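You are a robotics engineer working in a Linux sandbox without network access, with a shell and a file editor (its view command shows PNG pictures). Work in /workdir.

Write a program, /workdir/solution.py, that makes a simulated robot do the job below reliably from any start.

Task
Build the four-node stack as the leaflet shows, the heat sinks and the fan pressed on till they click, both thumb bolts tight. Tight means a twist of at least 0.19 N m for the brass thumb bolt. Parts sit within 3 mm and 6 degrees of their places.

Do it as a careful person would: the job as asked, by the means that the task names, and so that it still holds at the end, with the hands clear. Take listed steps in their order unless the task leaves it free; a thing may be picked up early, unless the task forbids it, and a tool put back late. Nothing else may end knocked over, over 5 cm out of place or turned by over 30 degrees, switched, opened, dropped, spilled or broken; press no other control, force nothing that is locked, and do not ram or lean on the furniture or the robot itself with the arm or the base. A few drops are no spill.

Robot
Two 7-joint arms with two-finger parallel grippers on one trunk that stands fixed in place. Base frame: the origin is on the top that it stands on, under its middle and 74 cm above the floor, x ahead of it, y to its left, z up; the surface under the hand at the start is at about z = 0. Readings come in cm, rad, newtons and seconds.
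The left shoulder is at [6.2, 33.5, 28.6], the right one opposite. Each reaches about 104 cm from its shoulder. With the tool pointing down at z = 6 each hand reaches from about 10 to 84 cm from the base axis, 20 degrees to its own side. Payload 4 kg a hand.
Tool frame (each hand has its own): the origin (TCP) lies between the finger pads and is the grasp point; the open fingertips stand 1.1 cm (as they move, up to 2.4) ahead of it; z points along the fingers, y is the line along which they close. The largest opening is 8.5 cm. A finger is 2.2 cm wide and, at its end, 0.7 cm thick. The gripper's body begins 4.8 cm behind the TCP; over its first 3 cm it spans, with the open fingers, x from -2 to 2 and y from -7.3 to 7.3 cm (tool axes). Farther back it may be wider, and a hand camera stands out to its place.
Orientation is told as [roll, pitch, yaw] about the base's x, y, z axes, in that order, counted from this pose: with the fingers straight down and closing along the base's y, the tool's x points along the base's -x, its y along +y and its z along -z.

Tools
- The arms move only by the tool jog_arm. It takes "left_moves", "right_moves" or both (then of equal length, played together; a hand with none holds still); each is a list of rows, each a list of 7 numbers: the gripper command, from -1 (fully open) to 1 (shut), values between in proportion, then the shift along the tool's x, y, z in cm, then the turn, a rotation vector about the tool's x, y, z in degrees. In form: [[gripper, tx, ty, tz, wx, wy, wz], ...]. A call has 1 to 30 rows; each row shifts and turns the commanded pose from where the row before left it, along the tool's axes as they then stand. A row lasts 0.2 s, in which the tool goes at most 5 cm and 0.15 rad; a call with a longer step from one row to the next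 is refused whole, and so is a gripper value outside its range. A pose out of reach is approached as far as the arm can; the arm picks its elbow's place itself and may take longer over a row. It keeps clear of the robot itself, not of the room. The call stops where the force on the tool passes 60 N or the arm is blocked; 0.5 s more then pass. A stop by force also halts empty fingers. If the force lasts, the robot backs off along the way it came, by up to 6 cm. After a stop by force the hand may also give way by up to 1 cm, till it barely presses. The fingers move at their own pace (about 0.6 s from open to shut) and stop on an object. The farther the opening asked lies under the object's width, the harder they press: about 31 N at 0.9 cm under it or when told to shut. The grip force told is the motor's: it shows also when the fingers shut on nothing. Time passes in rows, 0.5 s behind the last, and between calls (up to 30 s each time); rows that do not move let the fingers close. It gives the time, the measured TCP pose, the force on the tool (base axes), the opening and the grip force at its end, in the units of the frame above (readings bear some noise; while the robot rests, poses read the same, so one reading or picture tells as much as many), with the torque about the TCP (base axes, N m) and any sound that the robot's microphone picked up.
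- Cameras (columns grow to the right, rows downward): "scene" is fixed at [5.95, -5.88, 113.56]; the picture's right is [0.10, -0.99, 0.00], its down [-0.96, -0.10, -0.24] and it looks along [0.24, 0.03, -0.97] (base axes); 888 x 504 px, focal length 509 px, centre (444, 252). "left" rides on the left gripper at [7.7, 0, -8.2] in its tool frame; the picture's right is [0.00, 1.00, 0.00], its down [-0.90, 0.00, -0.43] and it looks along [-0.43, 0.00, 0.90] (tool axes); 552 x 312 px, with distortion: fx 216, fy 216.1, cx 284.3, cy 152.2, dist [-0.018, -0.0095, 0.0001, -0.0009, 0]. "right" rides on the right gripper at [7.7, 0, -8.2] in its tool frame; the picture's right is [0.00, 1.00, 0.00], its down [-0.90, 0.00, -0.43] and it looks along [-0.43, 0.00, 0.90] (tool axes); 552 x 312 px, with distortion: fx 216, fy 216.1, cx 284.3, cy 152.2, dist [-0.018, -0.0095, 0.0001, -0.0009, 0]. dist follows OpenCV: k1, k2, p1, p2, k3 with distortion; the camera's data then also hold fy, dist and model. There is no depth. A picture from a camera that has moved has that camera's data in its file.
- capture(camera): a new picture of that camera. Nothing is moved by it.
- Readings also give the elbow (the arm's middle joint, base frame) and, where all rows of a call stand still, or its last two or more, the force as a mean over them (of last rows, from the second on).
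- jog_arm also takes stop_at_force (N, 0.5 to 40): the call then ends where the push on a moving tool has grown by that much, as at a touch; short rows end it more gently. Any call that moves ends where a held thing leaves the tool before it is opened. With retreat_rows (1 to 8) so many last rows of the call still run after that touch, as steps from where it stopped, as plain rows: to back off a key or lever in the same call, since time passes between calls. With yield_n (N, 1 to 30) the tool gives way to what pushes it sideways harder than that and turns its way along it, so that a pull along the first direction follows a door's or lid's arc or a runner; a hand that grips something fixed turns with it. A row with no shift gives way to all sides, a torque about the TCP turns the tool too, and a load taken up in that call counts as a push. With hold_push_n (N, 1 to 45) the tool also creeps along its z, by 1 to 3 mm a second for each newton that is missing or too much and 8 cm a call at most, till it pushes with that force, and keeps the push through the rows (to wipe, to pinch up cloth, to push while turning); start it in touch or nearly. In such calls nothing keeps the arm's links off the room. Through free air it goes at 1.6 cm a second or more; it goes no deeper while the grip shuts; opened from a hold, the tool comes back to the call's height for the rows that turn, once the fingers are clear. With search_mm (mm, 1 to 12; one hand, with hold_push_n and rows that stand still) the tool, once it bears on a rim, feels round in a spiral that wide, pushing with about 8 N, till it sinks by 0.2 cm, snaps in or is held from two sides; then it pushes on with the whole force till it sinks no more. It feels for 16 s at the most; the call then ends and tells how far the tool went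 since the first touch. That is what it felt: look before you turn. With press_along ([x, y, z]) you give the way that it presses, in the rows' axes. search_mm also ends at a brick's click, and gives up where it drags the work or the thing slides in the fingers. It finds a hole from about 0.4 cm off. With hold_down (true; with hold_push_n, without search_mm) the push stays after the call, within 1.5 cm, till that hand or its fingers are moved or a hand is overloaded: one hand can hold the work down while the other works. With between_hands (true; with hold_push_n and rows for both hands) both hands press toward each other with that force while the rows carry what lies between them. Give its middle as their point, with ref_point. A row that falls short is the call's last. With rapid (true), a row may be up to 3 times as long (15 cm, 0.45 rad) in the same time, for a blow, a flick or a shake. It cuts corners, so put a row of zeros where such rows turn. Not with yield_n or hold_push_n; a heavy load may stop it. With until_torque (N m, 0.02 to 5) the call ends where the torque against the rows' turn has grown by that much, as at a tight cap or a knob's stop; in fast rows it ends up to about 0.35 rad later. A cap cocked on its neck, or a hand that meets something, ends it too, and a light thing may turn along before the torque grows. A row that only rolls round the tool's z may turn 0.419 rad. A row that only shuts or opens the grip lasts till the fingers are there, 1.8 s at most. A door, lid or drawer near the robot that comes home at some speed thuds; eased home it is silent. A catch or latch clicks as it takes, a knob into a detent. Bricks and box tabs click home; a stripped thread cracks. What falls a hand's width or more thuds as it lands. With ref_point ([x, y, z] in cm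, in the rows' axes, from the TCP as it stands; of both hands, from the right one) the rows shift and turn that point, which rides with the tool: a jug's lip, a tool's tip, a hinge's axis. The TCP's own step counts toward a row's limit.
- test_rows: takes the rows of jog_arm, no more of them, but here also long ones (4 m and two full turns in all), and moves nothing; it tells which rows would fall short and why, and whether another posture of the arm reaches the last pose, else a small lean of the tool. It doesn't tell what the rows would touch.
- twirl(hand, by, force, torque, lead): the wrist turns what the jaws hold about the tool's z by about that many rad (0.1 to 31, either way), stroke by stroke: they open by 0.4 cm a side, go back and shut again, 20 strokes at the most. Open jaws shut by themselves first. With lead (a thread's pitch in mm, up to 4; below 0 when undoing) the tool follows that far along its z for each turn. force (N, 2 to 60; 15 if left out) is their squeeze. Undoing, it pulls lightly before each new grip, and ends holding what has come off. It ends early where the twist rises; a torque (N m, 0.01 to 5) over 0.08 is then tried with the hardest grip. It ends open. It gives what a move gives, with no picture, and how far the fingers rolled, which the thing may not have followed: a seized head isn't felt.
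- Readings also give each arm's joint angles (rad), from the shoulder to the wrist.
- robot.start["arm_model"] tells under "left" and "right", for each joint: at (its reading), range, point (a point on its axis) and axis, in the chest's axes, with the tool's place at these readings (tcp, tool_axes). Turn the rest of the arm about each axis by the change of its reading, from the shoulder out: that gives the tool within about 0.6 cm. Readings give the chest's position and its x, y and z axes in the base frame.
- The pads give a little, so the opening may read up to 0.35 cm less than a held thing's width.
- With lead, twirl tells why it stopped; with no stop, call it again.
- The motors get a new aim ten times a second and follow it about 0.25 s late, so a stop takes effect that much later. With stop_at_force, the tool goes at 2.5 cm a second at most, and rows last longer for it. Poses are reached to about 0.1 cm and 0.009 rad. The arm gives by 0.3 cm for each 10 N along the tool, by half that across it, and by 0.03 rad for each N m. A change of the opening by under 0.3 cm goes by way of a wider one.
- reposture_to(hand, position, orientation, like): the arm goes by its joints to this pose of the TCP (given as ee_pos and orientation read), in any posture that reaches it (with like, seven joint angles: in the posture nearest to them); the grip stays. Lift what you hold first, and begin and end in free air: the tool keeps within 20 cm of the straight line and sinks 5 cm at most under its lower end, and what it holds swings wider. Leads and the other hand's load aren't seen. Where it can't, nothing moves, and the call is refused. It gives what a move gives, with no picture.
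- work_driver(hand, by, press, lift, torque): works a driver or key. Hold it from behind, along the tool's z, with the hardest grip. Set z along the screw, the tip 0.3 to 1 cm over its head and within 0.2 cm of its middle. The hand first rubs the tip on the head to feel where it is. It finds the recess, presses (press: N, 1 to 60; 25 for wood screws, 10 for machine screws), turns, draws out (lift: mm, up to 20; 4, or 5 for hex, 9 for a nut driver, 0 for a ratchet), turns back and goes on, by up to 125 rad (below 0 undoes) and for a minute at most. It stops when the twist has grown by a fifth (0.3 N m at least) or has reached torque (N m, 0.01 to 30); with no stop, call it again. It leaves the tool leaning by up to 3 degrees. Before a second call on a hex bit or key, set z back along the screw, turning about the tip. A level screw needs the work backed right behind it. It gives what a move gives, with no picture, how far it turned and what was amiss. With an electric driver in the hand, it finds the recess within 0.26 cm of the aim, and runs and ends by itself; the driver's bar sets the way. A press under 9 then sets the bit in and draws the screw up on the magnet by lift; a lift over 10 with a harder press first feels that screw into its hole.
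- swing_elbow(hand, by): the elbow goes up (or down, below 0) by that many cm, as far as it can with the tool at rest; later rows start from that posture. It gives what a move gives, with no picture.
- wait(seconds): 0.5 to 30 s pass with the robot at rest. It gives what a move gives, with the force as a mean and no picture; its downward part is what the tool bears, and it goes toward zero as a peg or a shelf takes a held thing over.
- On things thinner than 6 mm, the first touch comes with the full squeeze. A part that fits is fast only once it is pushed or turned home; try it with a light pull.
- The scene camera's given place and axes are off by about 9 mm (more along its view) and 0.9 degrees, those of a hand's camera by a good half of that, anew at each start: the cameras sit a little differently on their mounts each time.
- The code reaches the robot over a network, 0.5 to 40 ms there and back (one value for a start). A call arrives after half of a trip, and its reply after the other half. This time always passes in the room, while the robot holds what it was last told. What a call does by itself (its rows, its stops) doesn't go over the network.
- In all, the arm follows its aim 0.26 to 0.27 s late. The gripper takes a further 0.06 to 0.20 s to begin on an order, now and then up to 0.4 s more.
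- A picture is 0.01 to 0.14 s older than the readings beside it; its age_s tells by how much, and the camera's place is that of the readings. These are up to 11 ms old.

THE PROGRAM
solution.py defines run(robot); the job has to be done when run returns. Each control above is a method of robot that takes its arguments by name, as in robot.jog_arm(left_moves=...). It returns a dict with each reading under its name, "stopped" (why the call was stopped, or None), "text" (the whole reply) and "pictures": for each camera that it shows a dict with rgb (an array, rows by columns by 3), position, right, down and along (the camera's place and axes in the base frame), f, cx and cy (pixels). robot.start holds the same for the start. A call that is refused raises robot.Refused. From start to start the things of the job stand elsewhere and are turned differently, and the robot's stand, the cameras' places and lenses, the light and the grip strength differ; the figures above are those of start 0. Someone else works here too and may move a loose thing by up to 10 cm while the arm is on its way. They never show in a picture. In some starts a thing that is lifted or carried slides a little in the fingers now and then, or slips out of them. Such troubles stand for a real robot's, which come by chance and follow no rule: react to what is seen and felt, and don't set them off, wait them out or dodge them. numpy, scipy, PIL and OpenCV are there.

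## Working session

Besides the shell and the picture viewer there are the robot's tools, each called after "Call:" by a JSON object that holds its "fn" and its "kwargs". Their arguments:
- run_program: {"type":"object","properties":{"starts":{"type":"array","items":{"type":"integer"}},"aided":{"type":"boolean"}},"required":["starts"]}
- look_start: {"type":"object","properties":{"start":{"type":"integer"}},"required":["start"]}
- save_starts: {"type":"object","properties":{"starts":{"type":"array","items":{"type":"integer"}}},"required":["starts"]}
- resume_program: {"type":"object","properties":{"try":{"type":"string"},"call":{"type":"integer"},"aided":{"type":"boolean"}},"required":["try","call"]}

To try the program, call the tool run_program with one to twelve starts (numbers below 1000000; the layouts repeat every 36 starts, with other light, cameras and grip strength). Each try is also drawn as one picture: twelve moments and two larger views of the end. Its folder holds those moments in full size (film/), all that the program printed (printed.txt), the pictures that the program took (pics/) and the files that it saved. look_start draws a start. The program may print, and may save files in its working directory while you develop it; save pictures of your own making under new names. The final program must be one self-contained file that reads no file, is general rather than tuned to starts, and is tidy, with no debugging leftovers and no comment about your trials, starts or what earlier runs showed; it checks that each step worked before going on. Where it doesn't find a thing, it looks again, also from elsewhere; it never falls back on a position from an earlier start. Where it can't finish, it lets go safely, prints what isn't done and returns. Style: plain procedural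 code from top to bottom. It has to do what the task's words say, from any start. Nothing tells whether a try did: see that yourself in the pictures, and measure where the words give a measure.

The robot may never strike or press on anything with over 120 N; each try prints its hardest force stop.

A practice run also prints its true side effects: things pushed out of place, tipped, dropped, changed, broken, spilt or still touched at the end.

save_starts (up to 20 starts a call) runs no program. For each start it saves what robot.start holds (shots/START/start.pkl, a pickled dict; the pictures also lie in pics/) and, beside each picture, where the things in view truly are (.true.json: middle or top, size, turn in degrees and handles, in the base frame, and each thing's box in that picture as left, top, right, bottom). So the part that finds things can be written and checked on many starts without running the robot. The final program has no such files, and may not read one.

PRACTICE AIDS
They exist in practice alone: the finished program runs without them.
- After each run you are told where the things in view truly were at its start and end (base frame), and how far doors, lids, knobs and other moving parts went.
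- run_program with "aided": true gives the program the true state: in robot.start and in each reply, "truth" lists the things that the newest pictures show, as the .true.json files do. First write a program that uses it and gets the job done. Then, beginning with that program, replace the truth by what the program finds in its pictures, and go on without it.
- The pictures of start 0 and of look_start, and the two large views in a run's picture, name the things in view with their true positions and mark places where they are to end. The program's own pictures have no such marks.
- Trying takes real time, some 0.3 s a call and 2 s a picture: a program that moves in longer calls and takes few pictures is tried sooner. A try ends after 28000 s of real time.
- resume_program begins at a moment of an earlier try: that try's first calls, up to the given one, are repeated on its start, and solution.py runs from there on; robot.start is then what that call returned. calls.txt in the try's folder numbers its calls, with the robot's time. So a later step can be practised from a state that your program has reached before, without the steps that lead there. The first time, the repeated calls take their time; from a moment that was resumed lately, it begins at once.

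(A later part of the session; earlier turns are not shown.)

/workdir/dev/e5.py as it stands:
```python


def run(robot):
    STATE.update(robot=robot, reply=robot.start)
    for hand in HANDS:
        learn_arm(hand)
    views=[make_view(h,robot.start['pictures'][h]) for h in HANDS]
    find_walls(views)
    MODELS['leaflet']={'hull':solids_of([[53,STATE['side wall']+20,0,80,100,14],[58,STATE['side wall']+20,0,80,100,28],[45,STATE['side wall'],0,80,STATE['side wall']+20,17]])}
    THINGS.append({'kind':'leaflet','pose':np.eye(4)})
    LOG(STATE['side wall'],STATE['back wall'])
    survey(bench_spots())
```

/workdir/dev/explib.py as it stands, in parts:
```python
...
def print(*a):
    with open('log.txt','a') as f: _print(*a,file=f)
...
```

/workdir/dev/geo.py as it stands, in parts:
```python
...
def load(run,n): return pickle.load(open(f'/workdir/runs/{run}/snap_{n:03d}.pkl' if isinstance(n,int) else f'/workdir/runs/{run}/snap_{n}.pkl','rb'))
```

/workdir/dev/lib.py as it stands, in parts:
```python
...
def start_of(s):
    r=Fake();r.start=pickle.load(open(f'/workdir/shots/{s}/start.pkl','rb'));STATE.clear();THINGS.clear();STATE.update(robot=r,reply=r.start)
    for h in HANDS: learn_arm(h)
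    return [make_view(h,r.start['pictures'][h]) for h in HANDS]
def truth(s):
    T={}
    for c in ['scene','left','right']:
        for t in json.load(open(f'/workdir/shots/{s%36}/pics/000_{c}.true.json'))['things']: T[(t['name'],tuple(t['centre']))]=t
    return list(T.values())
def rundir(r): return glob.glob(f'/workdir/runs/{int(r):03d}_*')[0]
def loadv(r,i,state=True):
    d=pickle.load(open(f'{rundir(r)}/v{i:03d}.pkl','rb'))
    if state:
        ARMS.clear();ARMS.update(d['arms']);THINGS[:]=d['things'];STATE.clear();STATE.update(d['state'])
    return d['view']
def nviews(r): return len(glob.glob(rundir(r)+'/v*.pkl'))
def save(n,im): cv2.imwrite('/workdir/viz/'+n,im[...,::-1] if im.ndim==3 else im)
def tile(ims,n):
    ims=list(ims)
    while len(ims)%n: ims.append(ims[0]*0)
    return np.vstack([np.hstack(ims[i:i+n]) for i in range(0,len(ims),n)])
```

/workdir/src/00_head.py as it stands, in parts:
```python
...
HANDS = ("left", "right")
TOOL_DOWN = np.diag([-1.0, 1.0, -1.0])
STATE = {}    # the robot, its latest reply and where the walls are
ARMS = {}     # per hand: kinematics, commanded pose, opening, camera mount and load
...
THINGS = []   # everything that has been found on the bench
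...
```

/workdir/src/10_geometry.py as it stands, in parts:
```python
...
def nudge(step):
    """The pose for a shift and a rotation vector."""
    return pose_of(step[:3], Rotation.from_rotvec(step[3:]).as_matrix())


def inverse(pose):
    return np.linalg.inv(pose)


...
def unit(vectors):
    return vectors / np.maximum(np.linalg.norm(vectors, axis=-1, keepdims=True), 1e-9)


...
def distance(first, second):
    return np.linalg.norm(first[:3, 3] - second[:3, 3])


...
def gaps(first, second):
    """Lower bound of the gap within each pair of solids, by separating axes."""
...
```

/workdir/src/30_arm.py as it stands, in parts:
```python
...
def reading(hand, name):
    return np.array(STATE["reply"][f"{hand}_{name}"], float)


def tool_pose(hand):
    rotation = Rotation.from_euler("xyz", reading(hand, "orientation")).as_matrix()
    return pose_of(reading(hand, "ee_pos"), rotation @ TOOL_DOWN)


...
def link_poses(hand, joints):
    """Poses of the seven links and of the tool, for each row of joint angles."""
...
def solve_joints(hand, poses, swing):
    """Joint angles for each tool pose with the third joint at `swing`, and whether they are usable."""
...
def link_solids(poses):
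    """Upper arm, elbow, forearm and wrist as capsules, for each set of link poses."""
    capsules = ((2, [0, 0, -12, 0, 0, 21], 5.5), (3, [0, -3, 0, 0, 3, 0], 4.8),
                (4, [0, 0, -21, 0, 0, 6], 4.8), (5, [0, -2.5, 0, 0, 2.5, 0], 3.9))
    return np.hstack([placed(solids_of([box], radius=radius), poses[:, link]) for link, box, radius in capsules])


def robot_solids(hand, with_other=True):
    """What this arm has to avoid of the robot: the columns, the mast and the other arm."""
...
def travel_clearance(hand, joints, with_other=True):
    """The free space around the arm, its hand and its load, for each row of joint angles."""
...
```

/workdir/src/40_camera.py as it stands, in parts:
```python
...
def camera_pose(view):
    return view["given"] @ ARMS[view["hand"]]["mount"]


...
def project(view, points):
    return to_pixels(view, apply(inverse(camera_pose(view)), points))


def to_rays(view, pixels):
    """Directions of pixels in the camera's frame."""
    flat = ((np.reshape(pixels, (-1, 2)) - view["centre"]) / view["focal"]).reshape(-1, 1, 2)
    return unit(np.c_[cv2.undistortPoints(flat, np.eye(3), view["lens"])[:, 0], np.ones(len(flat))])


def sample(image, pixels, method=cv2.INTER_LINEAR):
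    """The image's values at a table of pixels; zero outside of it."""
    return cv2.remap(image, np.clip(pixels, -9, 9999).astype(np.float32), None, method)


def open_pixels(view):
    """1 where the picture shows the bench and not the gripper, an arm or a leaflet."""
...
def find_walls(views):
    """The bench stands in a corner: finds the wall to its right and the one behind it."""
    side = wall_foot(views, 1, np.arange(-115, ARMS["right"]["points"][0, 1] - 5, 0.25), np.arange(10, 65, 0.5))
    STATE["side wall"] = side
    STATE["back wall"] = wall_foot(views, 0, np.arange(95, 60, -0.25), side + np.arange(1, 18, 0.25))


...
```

```bash
cd /workdir && cat > dev/fake.py <<'EOF'
# kinematic stand-in for the robot: no contacts, blank pictures
class FakeRobot:
    class Refused(Exception): pass
    def __init__(s,start):
        s.start=start; s.r={k:v for k,v in start.items() if k not in('pictures','arm_model')}; s.log=[]; s.r['stopped']=None; s.r['text']=''
    def put(s,hand,q):
        p=link_poses(hand,q)[0,7]
        s.r=dict(s.r); s.r[hand+'_joint angles']=list(q); s.r[hand+'_ee_pos']=list(p[:3,3]); s.r[hand+'_orientation']=list(Rotation.from_matrix(p[:3,:3]@TOOL_DOWN).as_euler('xyz'))
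        return s.r
    def reposture_to(s,hand,position,orientation,like):
        dq=abs(np.array(like)-s.r[hand+'_joint angles']).max(); s.r['time_s']+=dq/.35+.5
        s.log.append((hand,np.round(position),np.degrees(orientation).round(),round(dq,2)))
        return s.put(hand,np.array(like))
    def wait(s,seconds): s.r['time_s']+=seconds; return s.r
    def capture(s,camera):
        p=dict(s.start['pictures'][camera]); c=tool_pose(camera)@inverse(nudge(ARMS[camera]['offsets'][0]))
        p['position']=c[:3,3]; p['right'],p['down'],p['along']=c[:3,:3].T
        s.log.append(('pic',camera,c[:3,3].round(),c[:3,2].round(2)))
        return dict(s.r,pictures={camera:p})
EOF
cat > /tmp/t.py <<'EOF'
exec(open('/workdir/dev/lib.py').read()); exec(open('/workdir/dev/fake.py').read()); exec(open('/workdir/dev/e5.py').read())
r=FakeRobot(pickle.load(open('/workdir/shots/0/start.pkl','rb')))
run(r); print(r.log)
for h in HANDS:
    print(h,travel_clearance(h,[reading(h,'joint angles')]), reading(h,'joint angles'))
    print(solve_joints(h,tool_pose(h),0))
    P=link_poses(h,reading(h,'joint angles'))
    L=link_solids(P)[0]; R=robot_solids(h,False)
    print(np.array([[gaps(a[None],b[None])[0] for b in R] for a in L]))
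    print(ARMS[h]['points'])
EOF
python /tmp/t.py
```

```text
[]
left [-4.96] [ 0.45  0.7  -0.3   0.92  0.19  1.55  2.46]
(array([[0.58, 0.68, 0.  , 0.93, 0.  , 1.54, 2.56]]), array([ True]))
[[26.6  24.94 -2.26 -4.46 51.73 49.53]
 [47.51 25.54 27.52 25.32 44.34 42.14]
 [43.03 27.86 22.63 20.43 46.69 44.49]
 [42.86 46.34 47.69 45.49 45.07 42.87]]
[[  6.    33.    15.75]
 [  6.    33.53  28.58]
 [  6.    34.18  49.62]
 [  5.99  33.53  70.66]
 [  5.99  32.9   91.5 ]
 [  6.    32.88 102.1 ]
 [  5.99  32.86 118.84]
 [  5.99  32.86 133.05]]
right [-4.9] [-1.77 -0.53 -1.09  1.97 -0.46  1.45 -2.34]
(array([[-0.03, -0.11, -0.  ,  2.  , -0.  ,  1.25, -3.11]]), array([False]))
[[25.78  6.5  45.89 43.69 -2.2  -4.4 ]
 [44.86  7.19 39.44 37.24 31.29 29.09]
 [46.24  7.07 33.53 31.33 25.34 23.14]
 [42.66 39.32 55.91 53.71 22.27 20.07]]
[[  6.   -33.    15.75]
 [  6.01 -33.54  28.58]
 [  6.01 -34.18  49.63]
 [  6.01 -33.53  70.66]
 [  6.01 -32.9   91.5 ]
 [  6.01 -32.88 102.1 ]
 [  6.02 -32.86 118.84]
 [  6.01 -32.86 133.05]]
```

```bash
cd /workdir && sed -i 's/(2, \[0, 0, -12, 0, 0, 21\], 5.5)/(2, [0, 0, -3, 0, 0, 21], 5.5)/' src/30_arm.py && cat > /tmp/t.py <<'EOF'
exec(open('/workdir/dev/lib.py').read()); exec(open('/workdir/dev/fake.py').read()); exec(open('/workdir/dev/e5.py').read())
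for s in (0,2,10,19):
    THINGS.clear();STATE.clear()
    r=FakeRobot(pickle.load(open(f'/workdir/shots/{s}/start.pkl','rb')))
    t=time.time();run(r); print(s,time.time()-t,r.r['time_s'],sum(l[0]=='pic' for l in r.log),len(r.log))
    if s==0:
        for l in r.log: print(*l)
EOF
python /tmp/t.py
```

```text
0 0.6631779670715332 57.68987535179118 16 36
left [31. 41. 54.] [-11. -13.  58.] 0.95
right [ 43. -24.  39.] [-6. -5. 72.] 1.97
right [ 60. -32.  22.] [ 0.  0. 60.] 0.55
pic right [ 56. -39.  30.] [ 0.21  0.37 -0.9 ]
right [ 40. -30.  22.] [ 0.  0. 60.] 0.68
pic right [ 36. -37.  30.] [ 0.21  0.37 -0.9 ]
right [ 24. -30.  21.] [18.  0. 80.] 0.4
pic right [ 25. -38.  29.] [-0.2   0.47 -0.86]
right [ 32. -12.  21.] [-18.   0. 140.] 0.61
pic right [ 36. -18.  29.] [-0.15  0.49 -0.86]
right [32. -1. 21.] [  18.    0. -140.] 0.65
pic right [36.  6. 29.] [-0.15 -0.49 -0.86]
right [ 21. -25.  21.] [   0.  -15. -140.] 0.68
pic right [ 29. -19.  27.] [-0.5  -0.42 -0.76]
right [ 36. -25.  21.] [  18.    0. -140.] 0.37
pic right [ 40. -18.  29.] [-0.15 -0.49 -0.86]
right [ 55. -25.  26.] [  18.    0. -140.] 0.65
pic right [ 60. -18.  34.] [-0.15 -0.49 -0.86]
right [ 33. -33.  54.] [   4.   16. -167.] 0.66
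left [32. 12. 18.] [ 0. 35. 40.] 0.72
pic left [30. 11. 29.] [-0.13 -0.11 -0.99]
left [30. 28. 18.] [-0. 35. 20.] 0.49
pic left [28. 27. 29.] [-0.15 -0.06 -0.99]
left [46. 32. 18.] [-0. 35. 60.] 0.37
pic left [46. 31. 29.] [-0.08 -0.14 -0.99]
left [47. 38. 25.] [-11.  33. 120.] 0.58
left [47. 38. 18.] [ -0.  35. 140.] 0.21
pic left [49. 37. 29.] [ 0.13 -0.11 -0.99]
left [50. 24. 26.] [  0. -15.  40.] 1.28
pic left [43. 18. 32.] [ 0.5   0.42 -0.76]
left [36. 16. 21.] [ 18.   0. -40.] 0.85
pic left [28. 19. 29.] [ 0.51 -0.06 -0.86]
left [16. 17. 21.] [ 18.   0. -20.] 0.75
pic left [ 8. 17. 29.] [ 0.5   0.11 -0.86]
left [18. -2. 21.] [ 18.   0. -40.] 0.48
pic left [10.  1. 29.] [ 0.51 -0.06 -0.86]
2 0.567622184753418 64.79461307821715 16 38
10 0.5135364532470703 61.06664459464003 16 39
19 0.5138115882873535 64.52695693780335 16 41
```

```bash
cd /workdir && cat src/*.py dev/e5.py dev/trace.py > solution.py
```

```text
(no output)
```

Call:
{"fn": "run_program", "kwargs": {"starts": [0,2,19]}}

```text
start 0: the program ran to its end; ended at 71 s after 52 calls; force stops 0; side effects: none; picture: runs/009_start0/film.png
truly, at the start (base frame, cm): stack base middle [25.5, -1.1, 1.0], turned -4.0 degrees; blue deck middle [41.5, 30.1, 1.7], turned -88.0 degrees; node board middle [16.6, -17.8, 0.8], turned -35.0 degrees; silver drive middle [34.0, 11.9, 1.1], turned 71.0 degrees; green deck middle [16.3, 16.5, 1.7], turned -101.0 degrees; node board middle [22.5, -35.2, 2.2], turned 114.0 degrees; silver drive middle [40.6, -19.6, 1.1], turned -90.0 degrees; yellow deck middle [26.5, 31.4, 1.7], turned -90.0 degrees; node board middle [34.2, -39.3, 0.8], turned -12.0 degrees; silver drive middle [47.7, -18.6, 1.6], turned 3.0 degrees; red deck middle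 [45.6, 14.6, 1.7], turned 179.0 degrees; node board middle [31.5, -19.3, 2.4], turned -37.0 degrees; silver drive middle [46.0, -35.3, 1.1], turned -102.0 degrees; white roof middle [43.9, 1.0, 0.6], turned -94.0 degrees; black heat sink middle [59.8, -28.7, 0.7], turned 47.0 degrees; black heat sink middle [68.5, -29.0, 0.7], turned -88.0 degrees
truly, at the end (base frame, cm): stack base middle [25.5, -1.1, 1.0], turned -4.0 degrees; blue deck middle [41.5, 30.1, 1.7], turned -88.0 degrees; node board middle [16.6, -17.8, 0.8], turned -35.0 degrees; silver drive middle [34.0, 11.9, 1.1], turned 71.0 degrees; green deck middle [16.3, 16.5, 1.7], turned -101.0 degrees; node board middle [22.5, -35.2, 2.2], turned 114.0 degrees; silver drive middle [40.6, -19.6, 1.1], turned -90.0 degrees; yellow deck middle [26.5, 31.4, 1.7], turned -90.0 degrees; node board middle [34.2, -39.3, 0.8], turned -12.0 degrees; silver drive middle [47.7, -18.6, 1.6], turned 3.0 degrees; red deck middle [45.6, 14.6, 1.7], turned 179.0 degrees; node board middle [31.5, -19.3, 2.4], turned -37.0 degrees; silver drive middle [46.0, -35.3, 1.1], turned -102.0 degrees; white roof middle [43.9, 1.0, 0.6], turned -94.0 degrees; black heat sink middle [11.0, -26.9, 0.7], turned -96.0 degrees; black heat sink middle [59.8, -28.7, 0.7], turned 47.0 degrees

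start 2: the program ran to its end; ended at 87 s after 57 calls; force stops 0; side effects: none; picture: runs/009_start2/film.png
truly, at the start (base frame, cm): stack base middle [20.9, -45.0, 1.0], turned -104.0 degrees; blue deck middle [34.5, -12.2, 1.7], turned -90.0 degrees; node board middle [18.1, -64.4, 2.4], turned -89.0 degrees; silver drive middle [32.5, -48.0, 1.1], turned 91.0 degrees; green deck middle [23.6, -28.7, 1.7], turned -89.0 degrees; node board middle [19.5, -81.5, 1.8], turned 87.0 degrees; silver drive middle [64.7, -76.5, 1.1], turned -124.0 degrees; yellow deck middle [7.2, -13.3, 1.7], turned -28.0 degrees; node board middle [30.9, -61.9, 2.4], turned 77.0 degrees; silver drive middle [36.4, -87.2, 1.1], turned -3.0 degrees; red deck middle [38.0, -30.5, 1.7], turned -89.0 degrees; node board middle [37.4, -79.2, 2.3], turned 136.0 degrees; silver drive middle [41.3, -64.1, 1.6], turned -176.0 degrees; white roof middle [40.1, -46.2, 0.6], turned -93.0 degrees; black heat sink middle [26.8, -86.0, 0.7], turned 36.0 degrees; black heat sink middle [41.0, -79.0, 0.7], turned -146.0 degrees
truly, at the end (base frame, cm): stack base middle [20.9, -45.0, 1.0], turned -104.0 degrees; blue deck middle [34.5, -12.2, 1.7], turned -90.0 degrees; node board middle [18.1, -64.4, 2.4], turned -89.0 degrees; silver drive middle [32.5, -48.0, 1.1], turned 91.0 degrees; green deck middle [23.6, -28.7, 1.7], turned -89.0 degrees; node board middle [19.5, -81.5, 1.8], turned 87.0 degrees; silver drive middle [64.7, -76.5, 1.1], turned -124.0 degrees; yellow deck middle [7.2, -13.3, 1.7], turned -28.0 degrees; node board middle [30.9, -61.9, 2.4], turned 77.0 degrees; silver drive middle [36.4, -87.2, 1.1], turned -3.0 degrees; red deck middle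 [38.0, -30.5, 1.7], turned -89.0 degrees; node board middle [37.4, -79.2, 2.3], turned 136.0 degrees; silver drive middle [41.3, -64.1, 1.6], turned -176.0 degrees; white roof middle [40.1, -46.2, 0.6], turned -93.0 degrees; black heat sink middle [26.8, -86.0, 0.7], turned 36.0 degrees; black heat sink middle [41.0, -79.0, 0.7], turned -146.0 degrees

start 19: the program ran to its end; ended at 79 s after 55 calls; force stops 0; side effects: none; picture: runs/009_start19/film.png
truly, at the start (base frame, cm): stack base middle [20.4, -45.0, 1.0], turned -73.0 degrees; blue deck middle [31.1, -12.4, 1.7], turned -87.0 degrees; node board middle [17.2, -75.9, 2.4], turned 9.0 degrees; silver drive middle [41.2, -55.5, 1.6], turned 0.0 degrees; green deck middle [21.8, -28.5, 1.7], turned -92.0 degrees; node board middle [39.4, -75.2, 0.8], turned -27.0 degrees; silver drive middle [41.2, -59.5, 1.6], turned 0.0 degrees; yellow deck middle [2.2, -15.8, 1.7], turned -5.0 degrees; node board middle [6.6, -73.3, 2.2], turned -125.0 degrees; silver drive middle [59.1, -76.1, 1.1], turned -112.0 degrees; red deck middle [42.4, -26.7, 1.7], turned -91.0 degrees; node board middle [40.2, -43.8, 1.9], turned 102.0 degrees; silver drive middle [41.2, -67.5, 1.6], turned 0.0 degrees; white roof middle [38.6, -42.8, 0.6], turned -63.0 degrees; black heat sink middle [26.6, -86.4, 0.7], turned 39.0 degrees; black heat sink middle [55.4, -84.2, 0.7], turned -163.0 degrees
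truly, at the end (base frame, cm): stack base middle [20.4, -45.0, 1.0], turned -73.0 degrees; blue deck middle [31.1, -12.4, 1.7], turned -87.0 degrees; node board middle [17.2, -75.9, 2.4], turned 9.0 degrees; silver drive middle [41.2, -55.5, 1.6], turned 0.0 degrees; green deck middle [21.8, -28.5, 1.7], turned -92.0 degrees; node board middle [39.4, -75.2, 0.8], turned -27.0 degrees; silver drive middle [41.2, -59.5, 1.6], turned 0.0 degrees; yellow deck middle [2.2, -15.8, 1.7], turned -5.0 degrees; node board middle [6.6, -73.3, 2.2], turned -125.0 degrees; silver drive middle [59.1, -76.1, 1.1], turned -112.0 degrees; red deck middle [42.4, -26.7, 1.7], turned -91.0 degrees; node board middle [40.2, -43.8, 1.9], turned 102.0 degrees; silver drive middle [41.2, -67.5, 1.6], turned 0.0 degrees; white roof middle [38.6, -42.8, 0.6], turned -63.0 degrees; black heat sink middle [26.6, -86.4, 0.7], turned 39.0 degrees; black heat sink middle [55.4, -84.2, 0.7], turned -163.0 degrees
```

```bash
cd /workdir; ls runs; cat runs/009_start0/log.txt | cut -c1-170; tail -n 1 runs/009*/log.txt; grep -h REFUSED runs/009*/log.txt
```

```text
002_start1
004_start0
005_start0
006_start0
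007_start0
008_start0
008_start10
008_start19
008_start2
009_start0
009_start19
009_start2
[0 0s r0 c0]   view 0 left
[0 0s r0 c0]   view 1 right
[0 0s r0 c0] -44.5 75.75
[1 0s r2 c0]   . repos l [31.28 40.71 54.  ] [-10.8 -13.2  57.7] F [-0.5  0.5  0.3] o 8.52  dq=0.02 
[2 3s r4 c1]   . repos r [ 43.35 -24.08  39.18] [-5.7 -5.5 71.5] F [-0.5  0.5  1.1] o 8.54  dq=0.06 
[3 9s r5 c1]   . repos r [ 60.13 -32.51  21.96] [-0.1  0.1 60.3] F [-0.5 -0.1  0.5] o 8.54  dq=0.05 
[5 12s r6 c1]   view 2 right
[6 12s r7 c1]   . repos r [ 40.05 -30.5   21.95] [-0.1  0.1 59.8] F [-0.5 -0.6 -0.7] o 8.54  dq=0.02 
[8 16s r8 c1]   view 3 right
[9 16s r9 c1]   . repos r [ 23.66 -29.64  20.88] [17.8 -0.1 79.9] F [0.  0.5 0.1] o 8.54  dq=0.02 
[11 19s r10 c1]   view 4 right
[12 19s r11 c1]   . repos r [ 31.59 -11.64  20.92] [-17.8   0.  140. ] F [ 0.5  0.6 -0.8] o 8.54  dq=0.31 
[14 23s r13 c1]   view 5 right
[15 23s r14 c1]   . repos r [30.08 -3.07 20.93] [  18.1    0.1 -120. ] F [ 0.  -0.5  0.1] o 8.54  dq=0.04 
[17 27s r15 c1]   view 6 right
[18 27s r16 c1]   . repos r [ 21.27 -24.87  21.22] [   0.1  -14.8 -140. ] F [-0.2 -0.6 -0.3] o 8.54  dq=0.13 
[20 30s r17 c1]   view 7 right
[21 30s r18 c1]   . repos r [ 35.6  -25.31  20.85] [  17.8   -0.2 -140. ] F [ 0.8 -0.2 -0.2] o 8.54  dq=0.01 
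[23 33s r19 c1]   view 8 right
[24 33s r20 c1]   . repos r [ 55.56 -25.08  26.32] [  17.9    0.  -140. ] F [-0.7 -0.4 -0.9] o 8.54  dq=0.01 
[26 37s r21 c1]   view 9 right
[27 37s r22 c1]   . repos r [ 32.5  -32.88  54.  ] [   3.9   16.3 -166. ] F [-0.9 -0.7 -0.2] o 8.54  dq=0.04 
[28 39s r23 c1]   . repos l [31.68 11.6  17.92] [ 0.1 35.  39.9] F [-1.1  0.1  0.2] o 8.52  dq=0.04 
[30 43s r24 c1]   view 10 left
[31 43s r25 c1]   . repos l [29.89 27.83 17.9 ] [-0.3 35.2 20. ] F [ 0.8  0.4 -0.7] o 8.52  dq=0.02 
[33 46s r26 c1]   view 11 left
[34 46s r27 c1]   . repos l [46.32 32.44 17.88] [ 0.4 35.2 60.1] F [ 0.  -0.4  0.6] o 8.52  dq=0.04 
[36 49s r27 c1]   view 12 left
[37 49s r28 c1]   . repos l [47.36 37.59 24.95] [-11.2  33.3 120. ] F [-0.2  0.4  0.2] o 8.52  dq=0.05 
[38 52s r29 c1]   . repos l [47.32 37.66 17.9 ] [  0.1  35.  140. ] F [0.9 0.  0.2] o 8.52  dq=0.02 
[40 54s r30 c1]   view 13 left
[41 54s r32 c1]   . repos l [50.49 23.99 26.35] [ -0.2 -15.   40.2] F [0.  0.5 0.2] o 8.52  dq=0.02 
[43 59s r33 c1]   view 14 left
[44 59s r34 c1]   . repos l [35.73 16.26 20.81] [ 18.   -0.2 -39.8] F [-0.1  0.6  0.5] o 8.52  dq=0.07 
[46 64s r35 c1]   view 15 left
[47 64s r36 c1]   . repos l [15.74 17.13 20.77] [ 18.1  -0.1 -20.1] F [-0.2  0.   0.8] o 8.52  dq=0.22 
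[49 68s r37 c1]   view 16 left
[50 68s r38 c1]   . repos l [17.68 -1.73 20.8 ] [ 17.9   0.1 -40.1] F [ 0.6 -0.2  0.3] o 8.52  dq=0.07 
[52 71s r39 c1]   view 17 left
[52 71s r39 c1] END
==> runs/009_start0/log.txt <==
[52 71s r39 c1] END

==> runs/009_start19/log.txt <==
[55 79s r40 c1] END

==> runs/009_start2/log.txt <==
[57 87s r44 c1] END
```

```bash
cd /workdir && python - <<'EOF'
import re
s=open('dev/lib.py').read()
s=s.replace("def rundir(r): return glob.glob(f'/workdir/runs/{int(r):03d}_*')[0]","def rundir(r):\n    a,_,b=str(r).partition('_'); return sorted(glob.glob(f'/workdir/runs/{int(a):03d}_start'+(b or '*')))[0]")
open('dev/lib.py','w').write(s)
EOF
cat > /tmp/t.py <<'EOF'
exec(open('/workdir/dev/lib.py').read())
V=[loadv('9_0',i) for i in range(18)]
save('a.jpg',tile([v['rgb'] for v in V[1:13]],3))
EOF
python /tmp/t.py
```

```text
(no output)
```

View /workdir/viz/a.jpg

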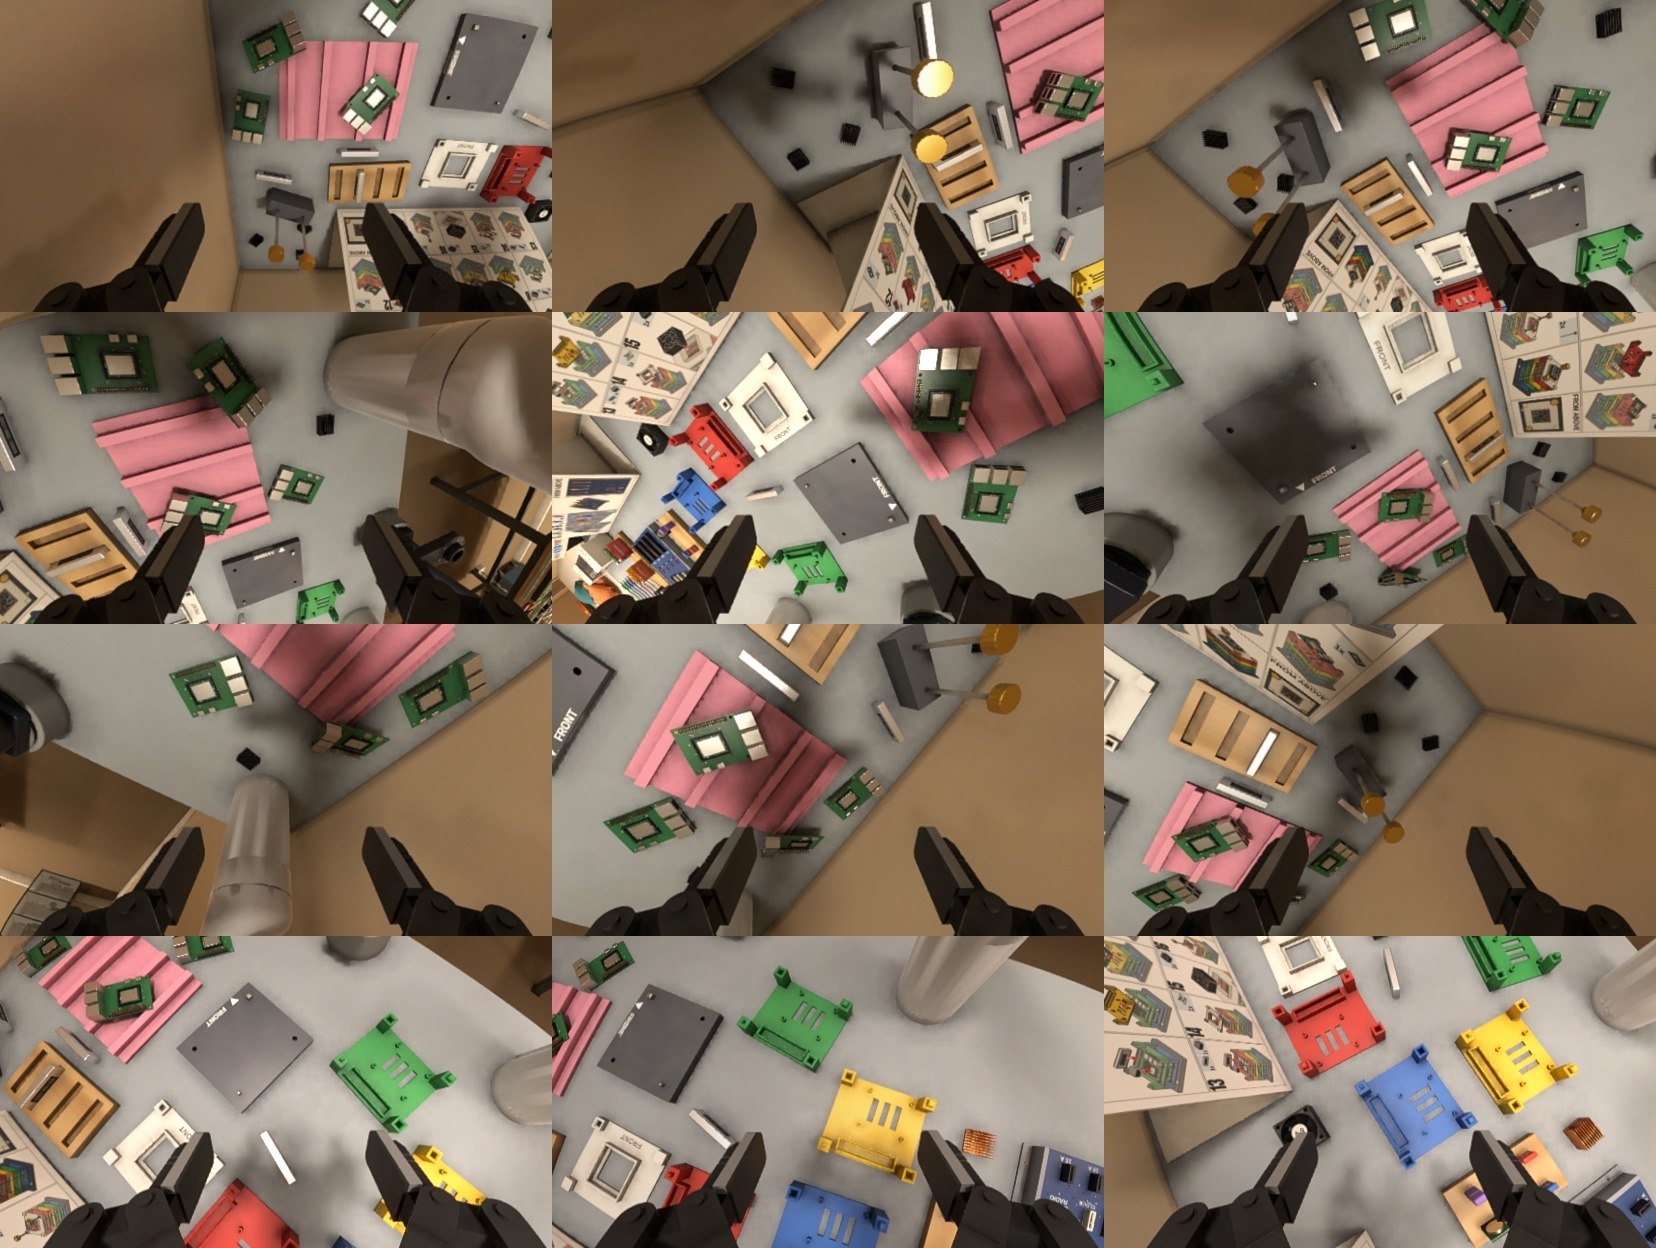

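```bash
cd /workdir && cat > src/45_calibrate.py <<'EOF'


def crossings(first, second, rays, mount):
    """For pairs of camera poses and rays: by what angle the rays miss each other, and where they cross."""
    first, second = first @ mount, second @ mount
    a = np.einsum("...ij,...j->...i", first[..., :3, :3], rays[:, 0])
    b = np.einsum("...ij,...j->...i", second[..., :3, :3], rays[:, 1])
    base, normal = second[..., :3, 3] - first[..., :3, 3], np.cross(a, b)
    square = (normal ** 2).sum(axis=1) + 1e-12
    range_a, range_b = [(np.cross(base, ray) * normal).sum(axis=1) / square for ray in (b, a)]
    miss = (unit(normal) * base).sum(axis=1) / np.hypot(range_a, range_b)
    return miss, first[..., :3, 3] + a * range_a[:, None]


def calibrate_by_features(hand, views):
    """Finds how the camera sits on the hand from spots that show in two pictures."""
    views = [view for view in views if view["hand"] == hand]
    sift, features = cv2.SIFT_create(contrastThreshold=0.02, enable_precise_upscale=True), []
    for view in views:
        spots, looks = sift.detectAndCompute(cv2.cvtColor(view["rgb"], cv2.COLOR_RGB2GRAY), open_pixels(view))
        small = [i for i, spot in enumerate(spots) if spot.size < 9]
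        if len(small) > 9:
            features.append((view["given"], to_rays(view, [spots[i].pt for i in small]), np.sqrt(looks[small])))
    pairs = []
    for i, (first, first_rays, first_looks) in enumerate(features):
        for second, second_rays, second_looks in features[:i]:
            matches = cv2.BFMatcher().knnMatch(first_looks, second_looks, k=2)
            rays = np.array([(first_rays[best.queryIdx], second_rays[best.trainIdx])
                             for best, runner_up in matches if best.distance < 0.8 * runner_up.distance])
            if len(rays) and distance(first, second) > 4:
                miss, points = crossings(first, second, rays, np.eye(4))
                near = np.linalg.norm(points - first[:3, 3], axis=1) < 70
                pairs += [(first, second, pair) for pair in rays[(abs(miss) < 0.06) & near & (abs(points[:, 2] - 8) < 12)]]
    if len(pairs) < 20:
        return
    first, second, rays = map(np.array, zip(*pairs))
    step = np.zeros(6)
    for scale in (0.02, 0.005, 0.0015):
        step = least_squares(lambda x: np.r_[crossings(first, second, rays, nudge(x))[0], 0.002 * x[:3]], step,
                             loss="cauchy", f_scale=scale, x_scale=[1, 1, 1, 0.03, 0.03, 0.03]).x
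    ARMS[hand]["mount"] = nudge(step)
    miss = crossings(first, second, rays, nudge(step))[0]  #DEV
    LOG("calibrated", hand, len(pairs), (abs(miss) < 0.003).sum(), step[:3], np.degrees(step[3:]))  #DEV
EOF
cat > /tmp/t.py <<'EOF'
exec(open('/workdir/dev/lib.py').read())
LOG=print
for r in ('9_0','9_2','9_19'):
    V=[loadv(r,i) for i in range(nviews(r))]; THINGS.clear()
    for h in HANDS:
        t=time.time();calibrate_by_features(h,V)
    find_walls(V);print(STATE['side wall'],STATE['back wall'],time.time()-t)
for h in HANDS:
    x=np.load(f'/workdir/runs/005_start0/cal_{h}.npy');print(x[:3],np.degrees(x[3:]))
EOF
python /tmp/t.py
```

```text
calibrated left 832 660 [-0.14  0.05 -0.21] [ 0.85 -0.53  0.59]
calibrated right 611 426 [-0.02 -0.42  0.35] [ 0.05  0.38 -0.14]
-44.25 74.75 0.9740076065063477
calibrated left 804 678 [ 0.37 -0.16  0.32] [-0.42 -0.15  0.06]
calibrated right 777 621 [ 0.29 -0.37 -0.51] [ 0.21 -0.    0.27]
-89.5 69.5 0.9009833335876465
calibrated left 971 830 [0.07 0.17 0.32] [ 0.35 -0.28  0.37]
calibrated right 672 526 [0.07 0.21 1.51] [ 0.25  0.32 -0.06]
-89.5 69.75 0.9257657527923584
[-0.15  0.04 -0.21] [ 0.87 -0.44  0.58]
[-0.08 -0.28  0.24] [ 0.06  0.31 -0.03]
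```

```bash
cd /workdir && cat >> dev/lib.py <<'EOF'
def survey_of(r,n=18):
    f=f'/tmp/sv_{r}.pkl'
    if not os.path.exists(f):
        V=[loadv(r,i) for i in range(min(n,nviews(r)))]; THINGS.clear()
        for h in HANDS: ARMS[h]['mount']=np.eye(4); calibrate_by_features(h,V)
        find_walls(V); pickle.dump((V,ARMS,STATE),open(f,'wb'))
    V,a,s=pickle.load(open(f,'rb')); ARMS.clear();ARMS.update(a);STATE.clear();STATE.update(s);THINGS.clear(); return V
def mosaic(V,z,x0,x1,y0,y1,res=.1,p=6):
    X,Y=np.meshgrid(np.arange(x1,x0,-res),np.arange(y1,y0,-res),indexing='ij');P=np.dstack([X,Y,X*0+z]);acc=0;W=1e-12
    for v in V:
        px=project(v,P);w=(sample(open_pixels(v),px,cv2.INTER_NEAREST)*(30/np.linalg.norm(P-camera_pose(v)[:3,3],axis=2))**p)[...,None]
        acc=acc+w*sample(v['rgb'],px);W=W+w
    return (acc/W).astype(np.uint8)
EOF
cat > /tmp/t.py <<'EOF'
exec(open('/workdir/dev/lib.py').read())
ims=[]
for r in ('9_0','9_2','9_19'):
    V=survey_of(r);s=round(STATE['side wall']/5)*5
    ims.append(mosaic(V,0.3,-10,80,s-5,s+95,.14,12))
ims.append(cv2.resize(tile([V[i]['rgb'] for i in (2,9)],1),ims[0].shape[1::-1]))
save('a.jpg',tile(ims,2))
EOF
python /tmp/t.py
```

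```text
(no output)
```

View /workdir/viz/a.jpg

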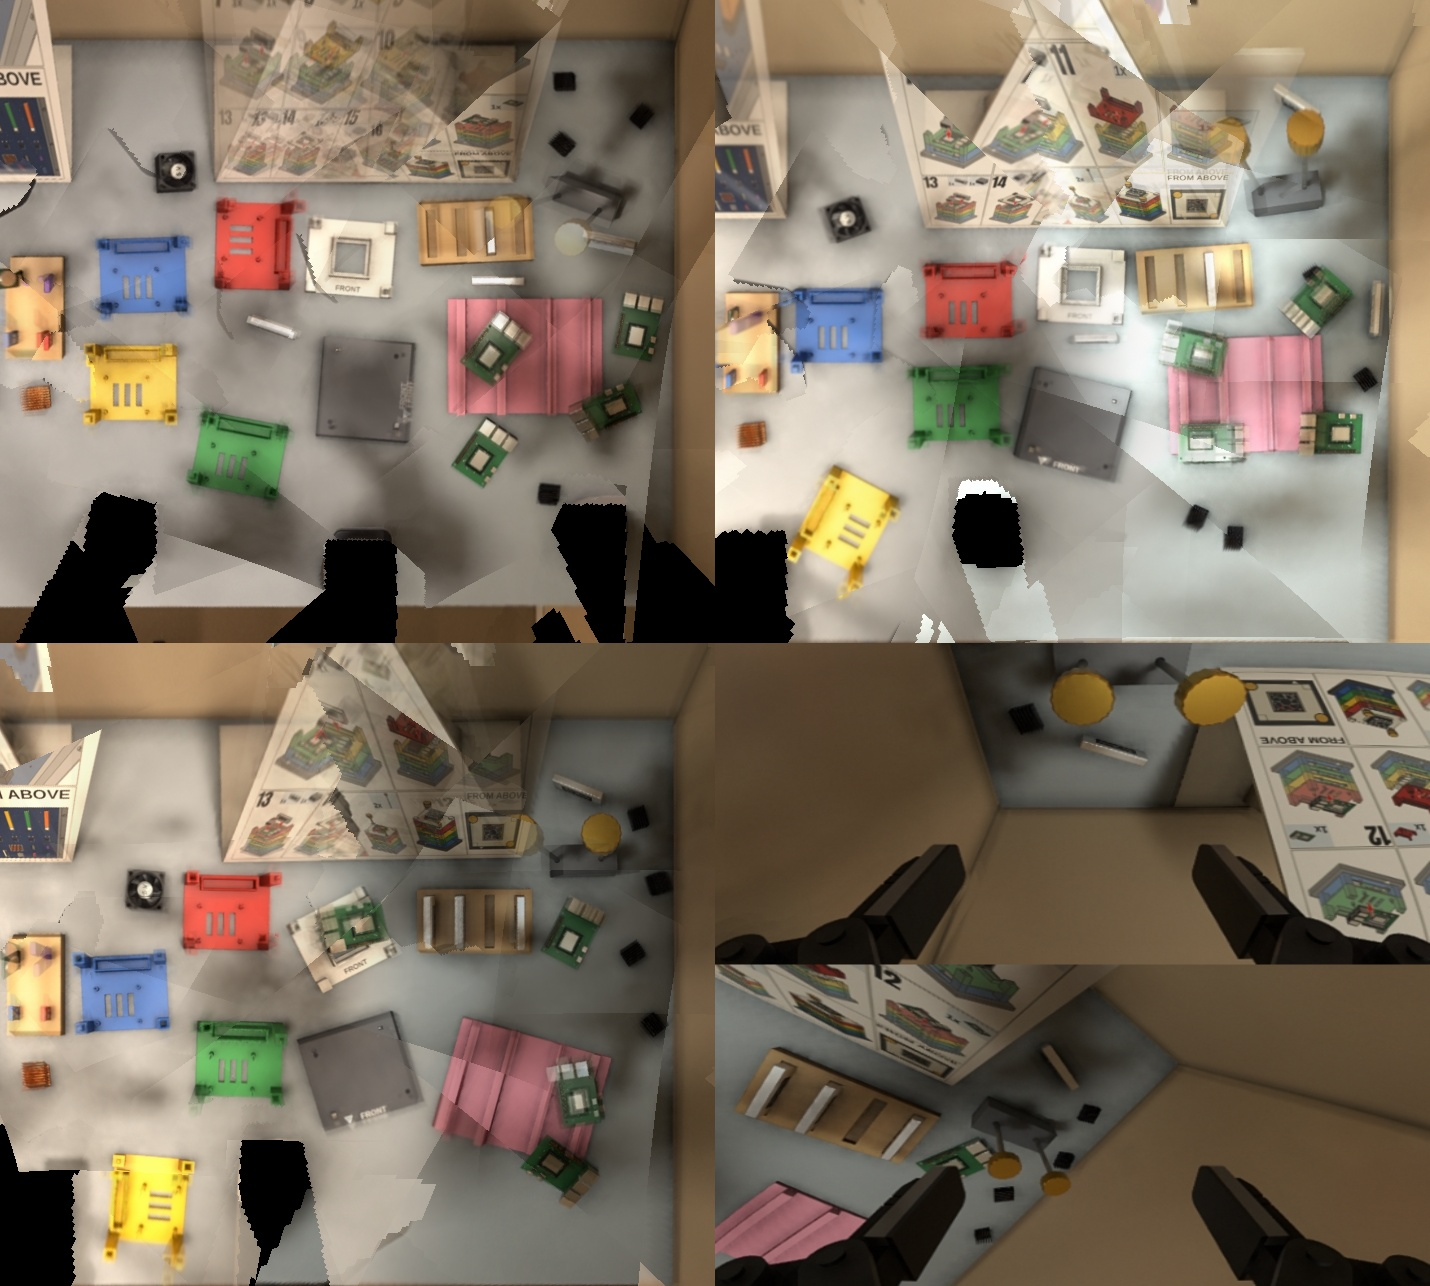

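```bash
cd /workdir && cat > /tmp/t.py <<'EOF'
exec(open('/workdir/dev/lib.py').read())
V=survey_of('9_0')
def crop(v,p,r,z):
    c=project(v,np.array(p,float)); M=np.float32([[z,0,r*z-c[0]*z],[0,z,r*z-c[1]*z]])
    return cv2.warpAffine(v['rgb'],M,(2*r*z,2*r*z),flags=cv2.INTER_CUBIC)
ims=[crop(V[8],[52,-33,11],75,3),crop(V[6],[52,-33,8],56,4),crop(V[2],[52,-33,12],75,3),crop(V[8],[47,-17,1],75,3),crop(V[5],[36,-16,1],56,4),crop(V[6],[47,-17,1],56,4)]
S=start_of(12)
for t in truth(12):
    if t['tilt']>60: print(t); ims+= [crop(v,t['centre'],28,8) for v in S]
V=survey_of('9_0')
ims.append(crop(V[13],[62,20,8],112,2))
save('a.jpg',tile([cv2.resize(i,(450,450)) for i in ims],3))
EOF
python /tmp/t.py
```

```text
{'name': 'silver drive', 'centre': [35.5, -37.9, 0.6], 'size': [7.0, 1.1, 2.2], 'yaw': 94.0, 'tilt': 90, 'foot_top_z': [0.0, 1.1], 'box': [329, 78, 370, 94]}
```

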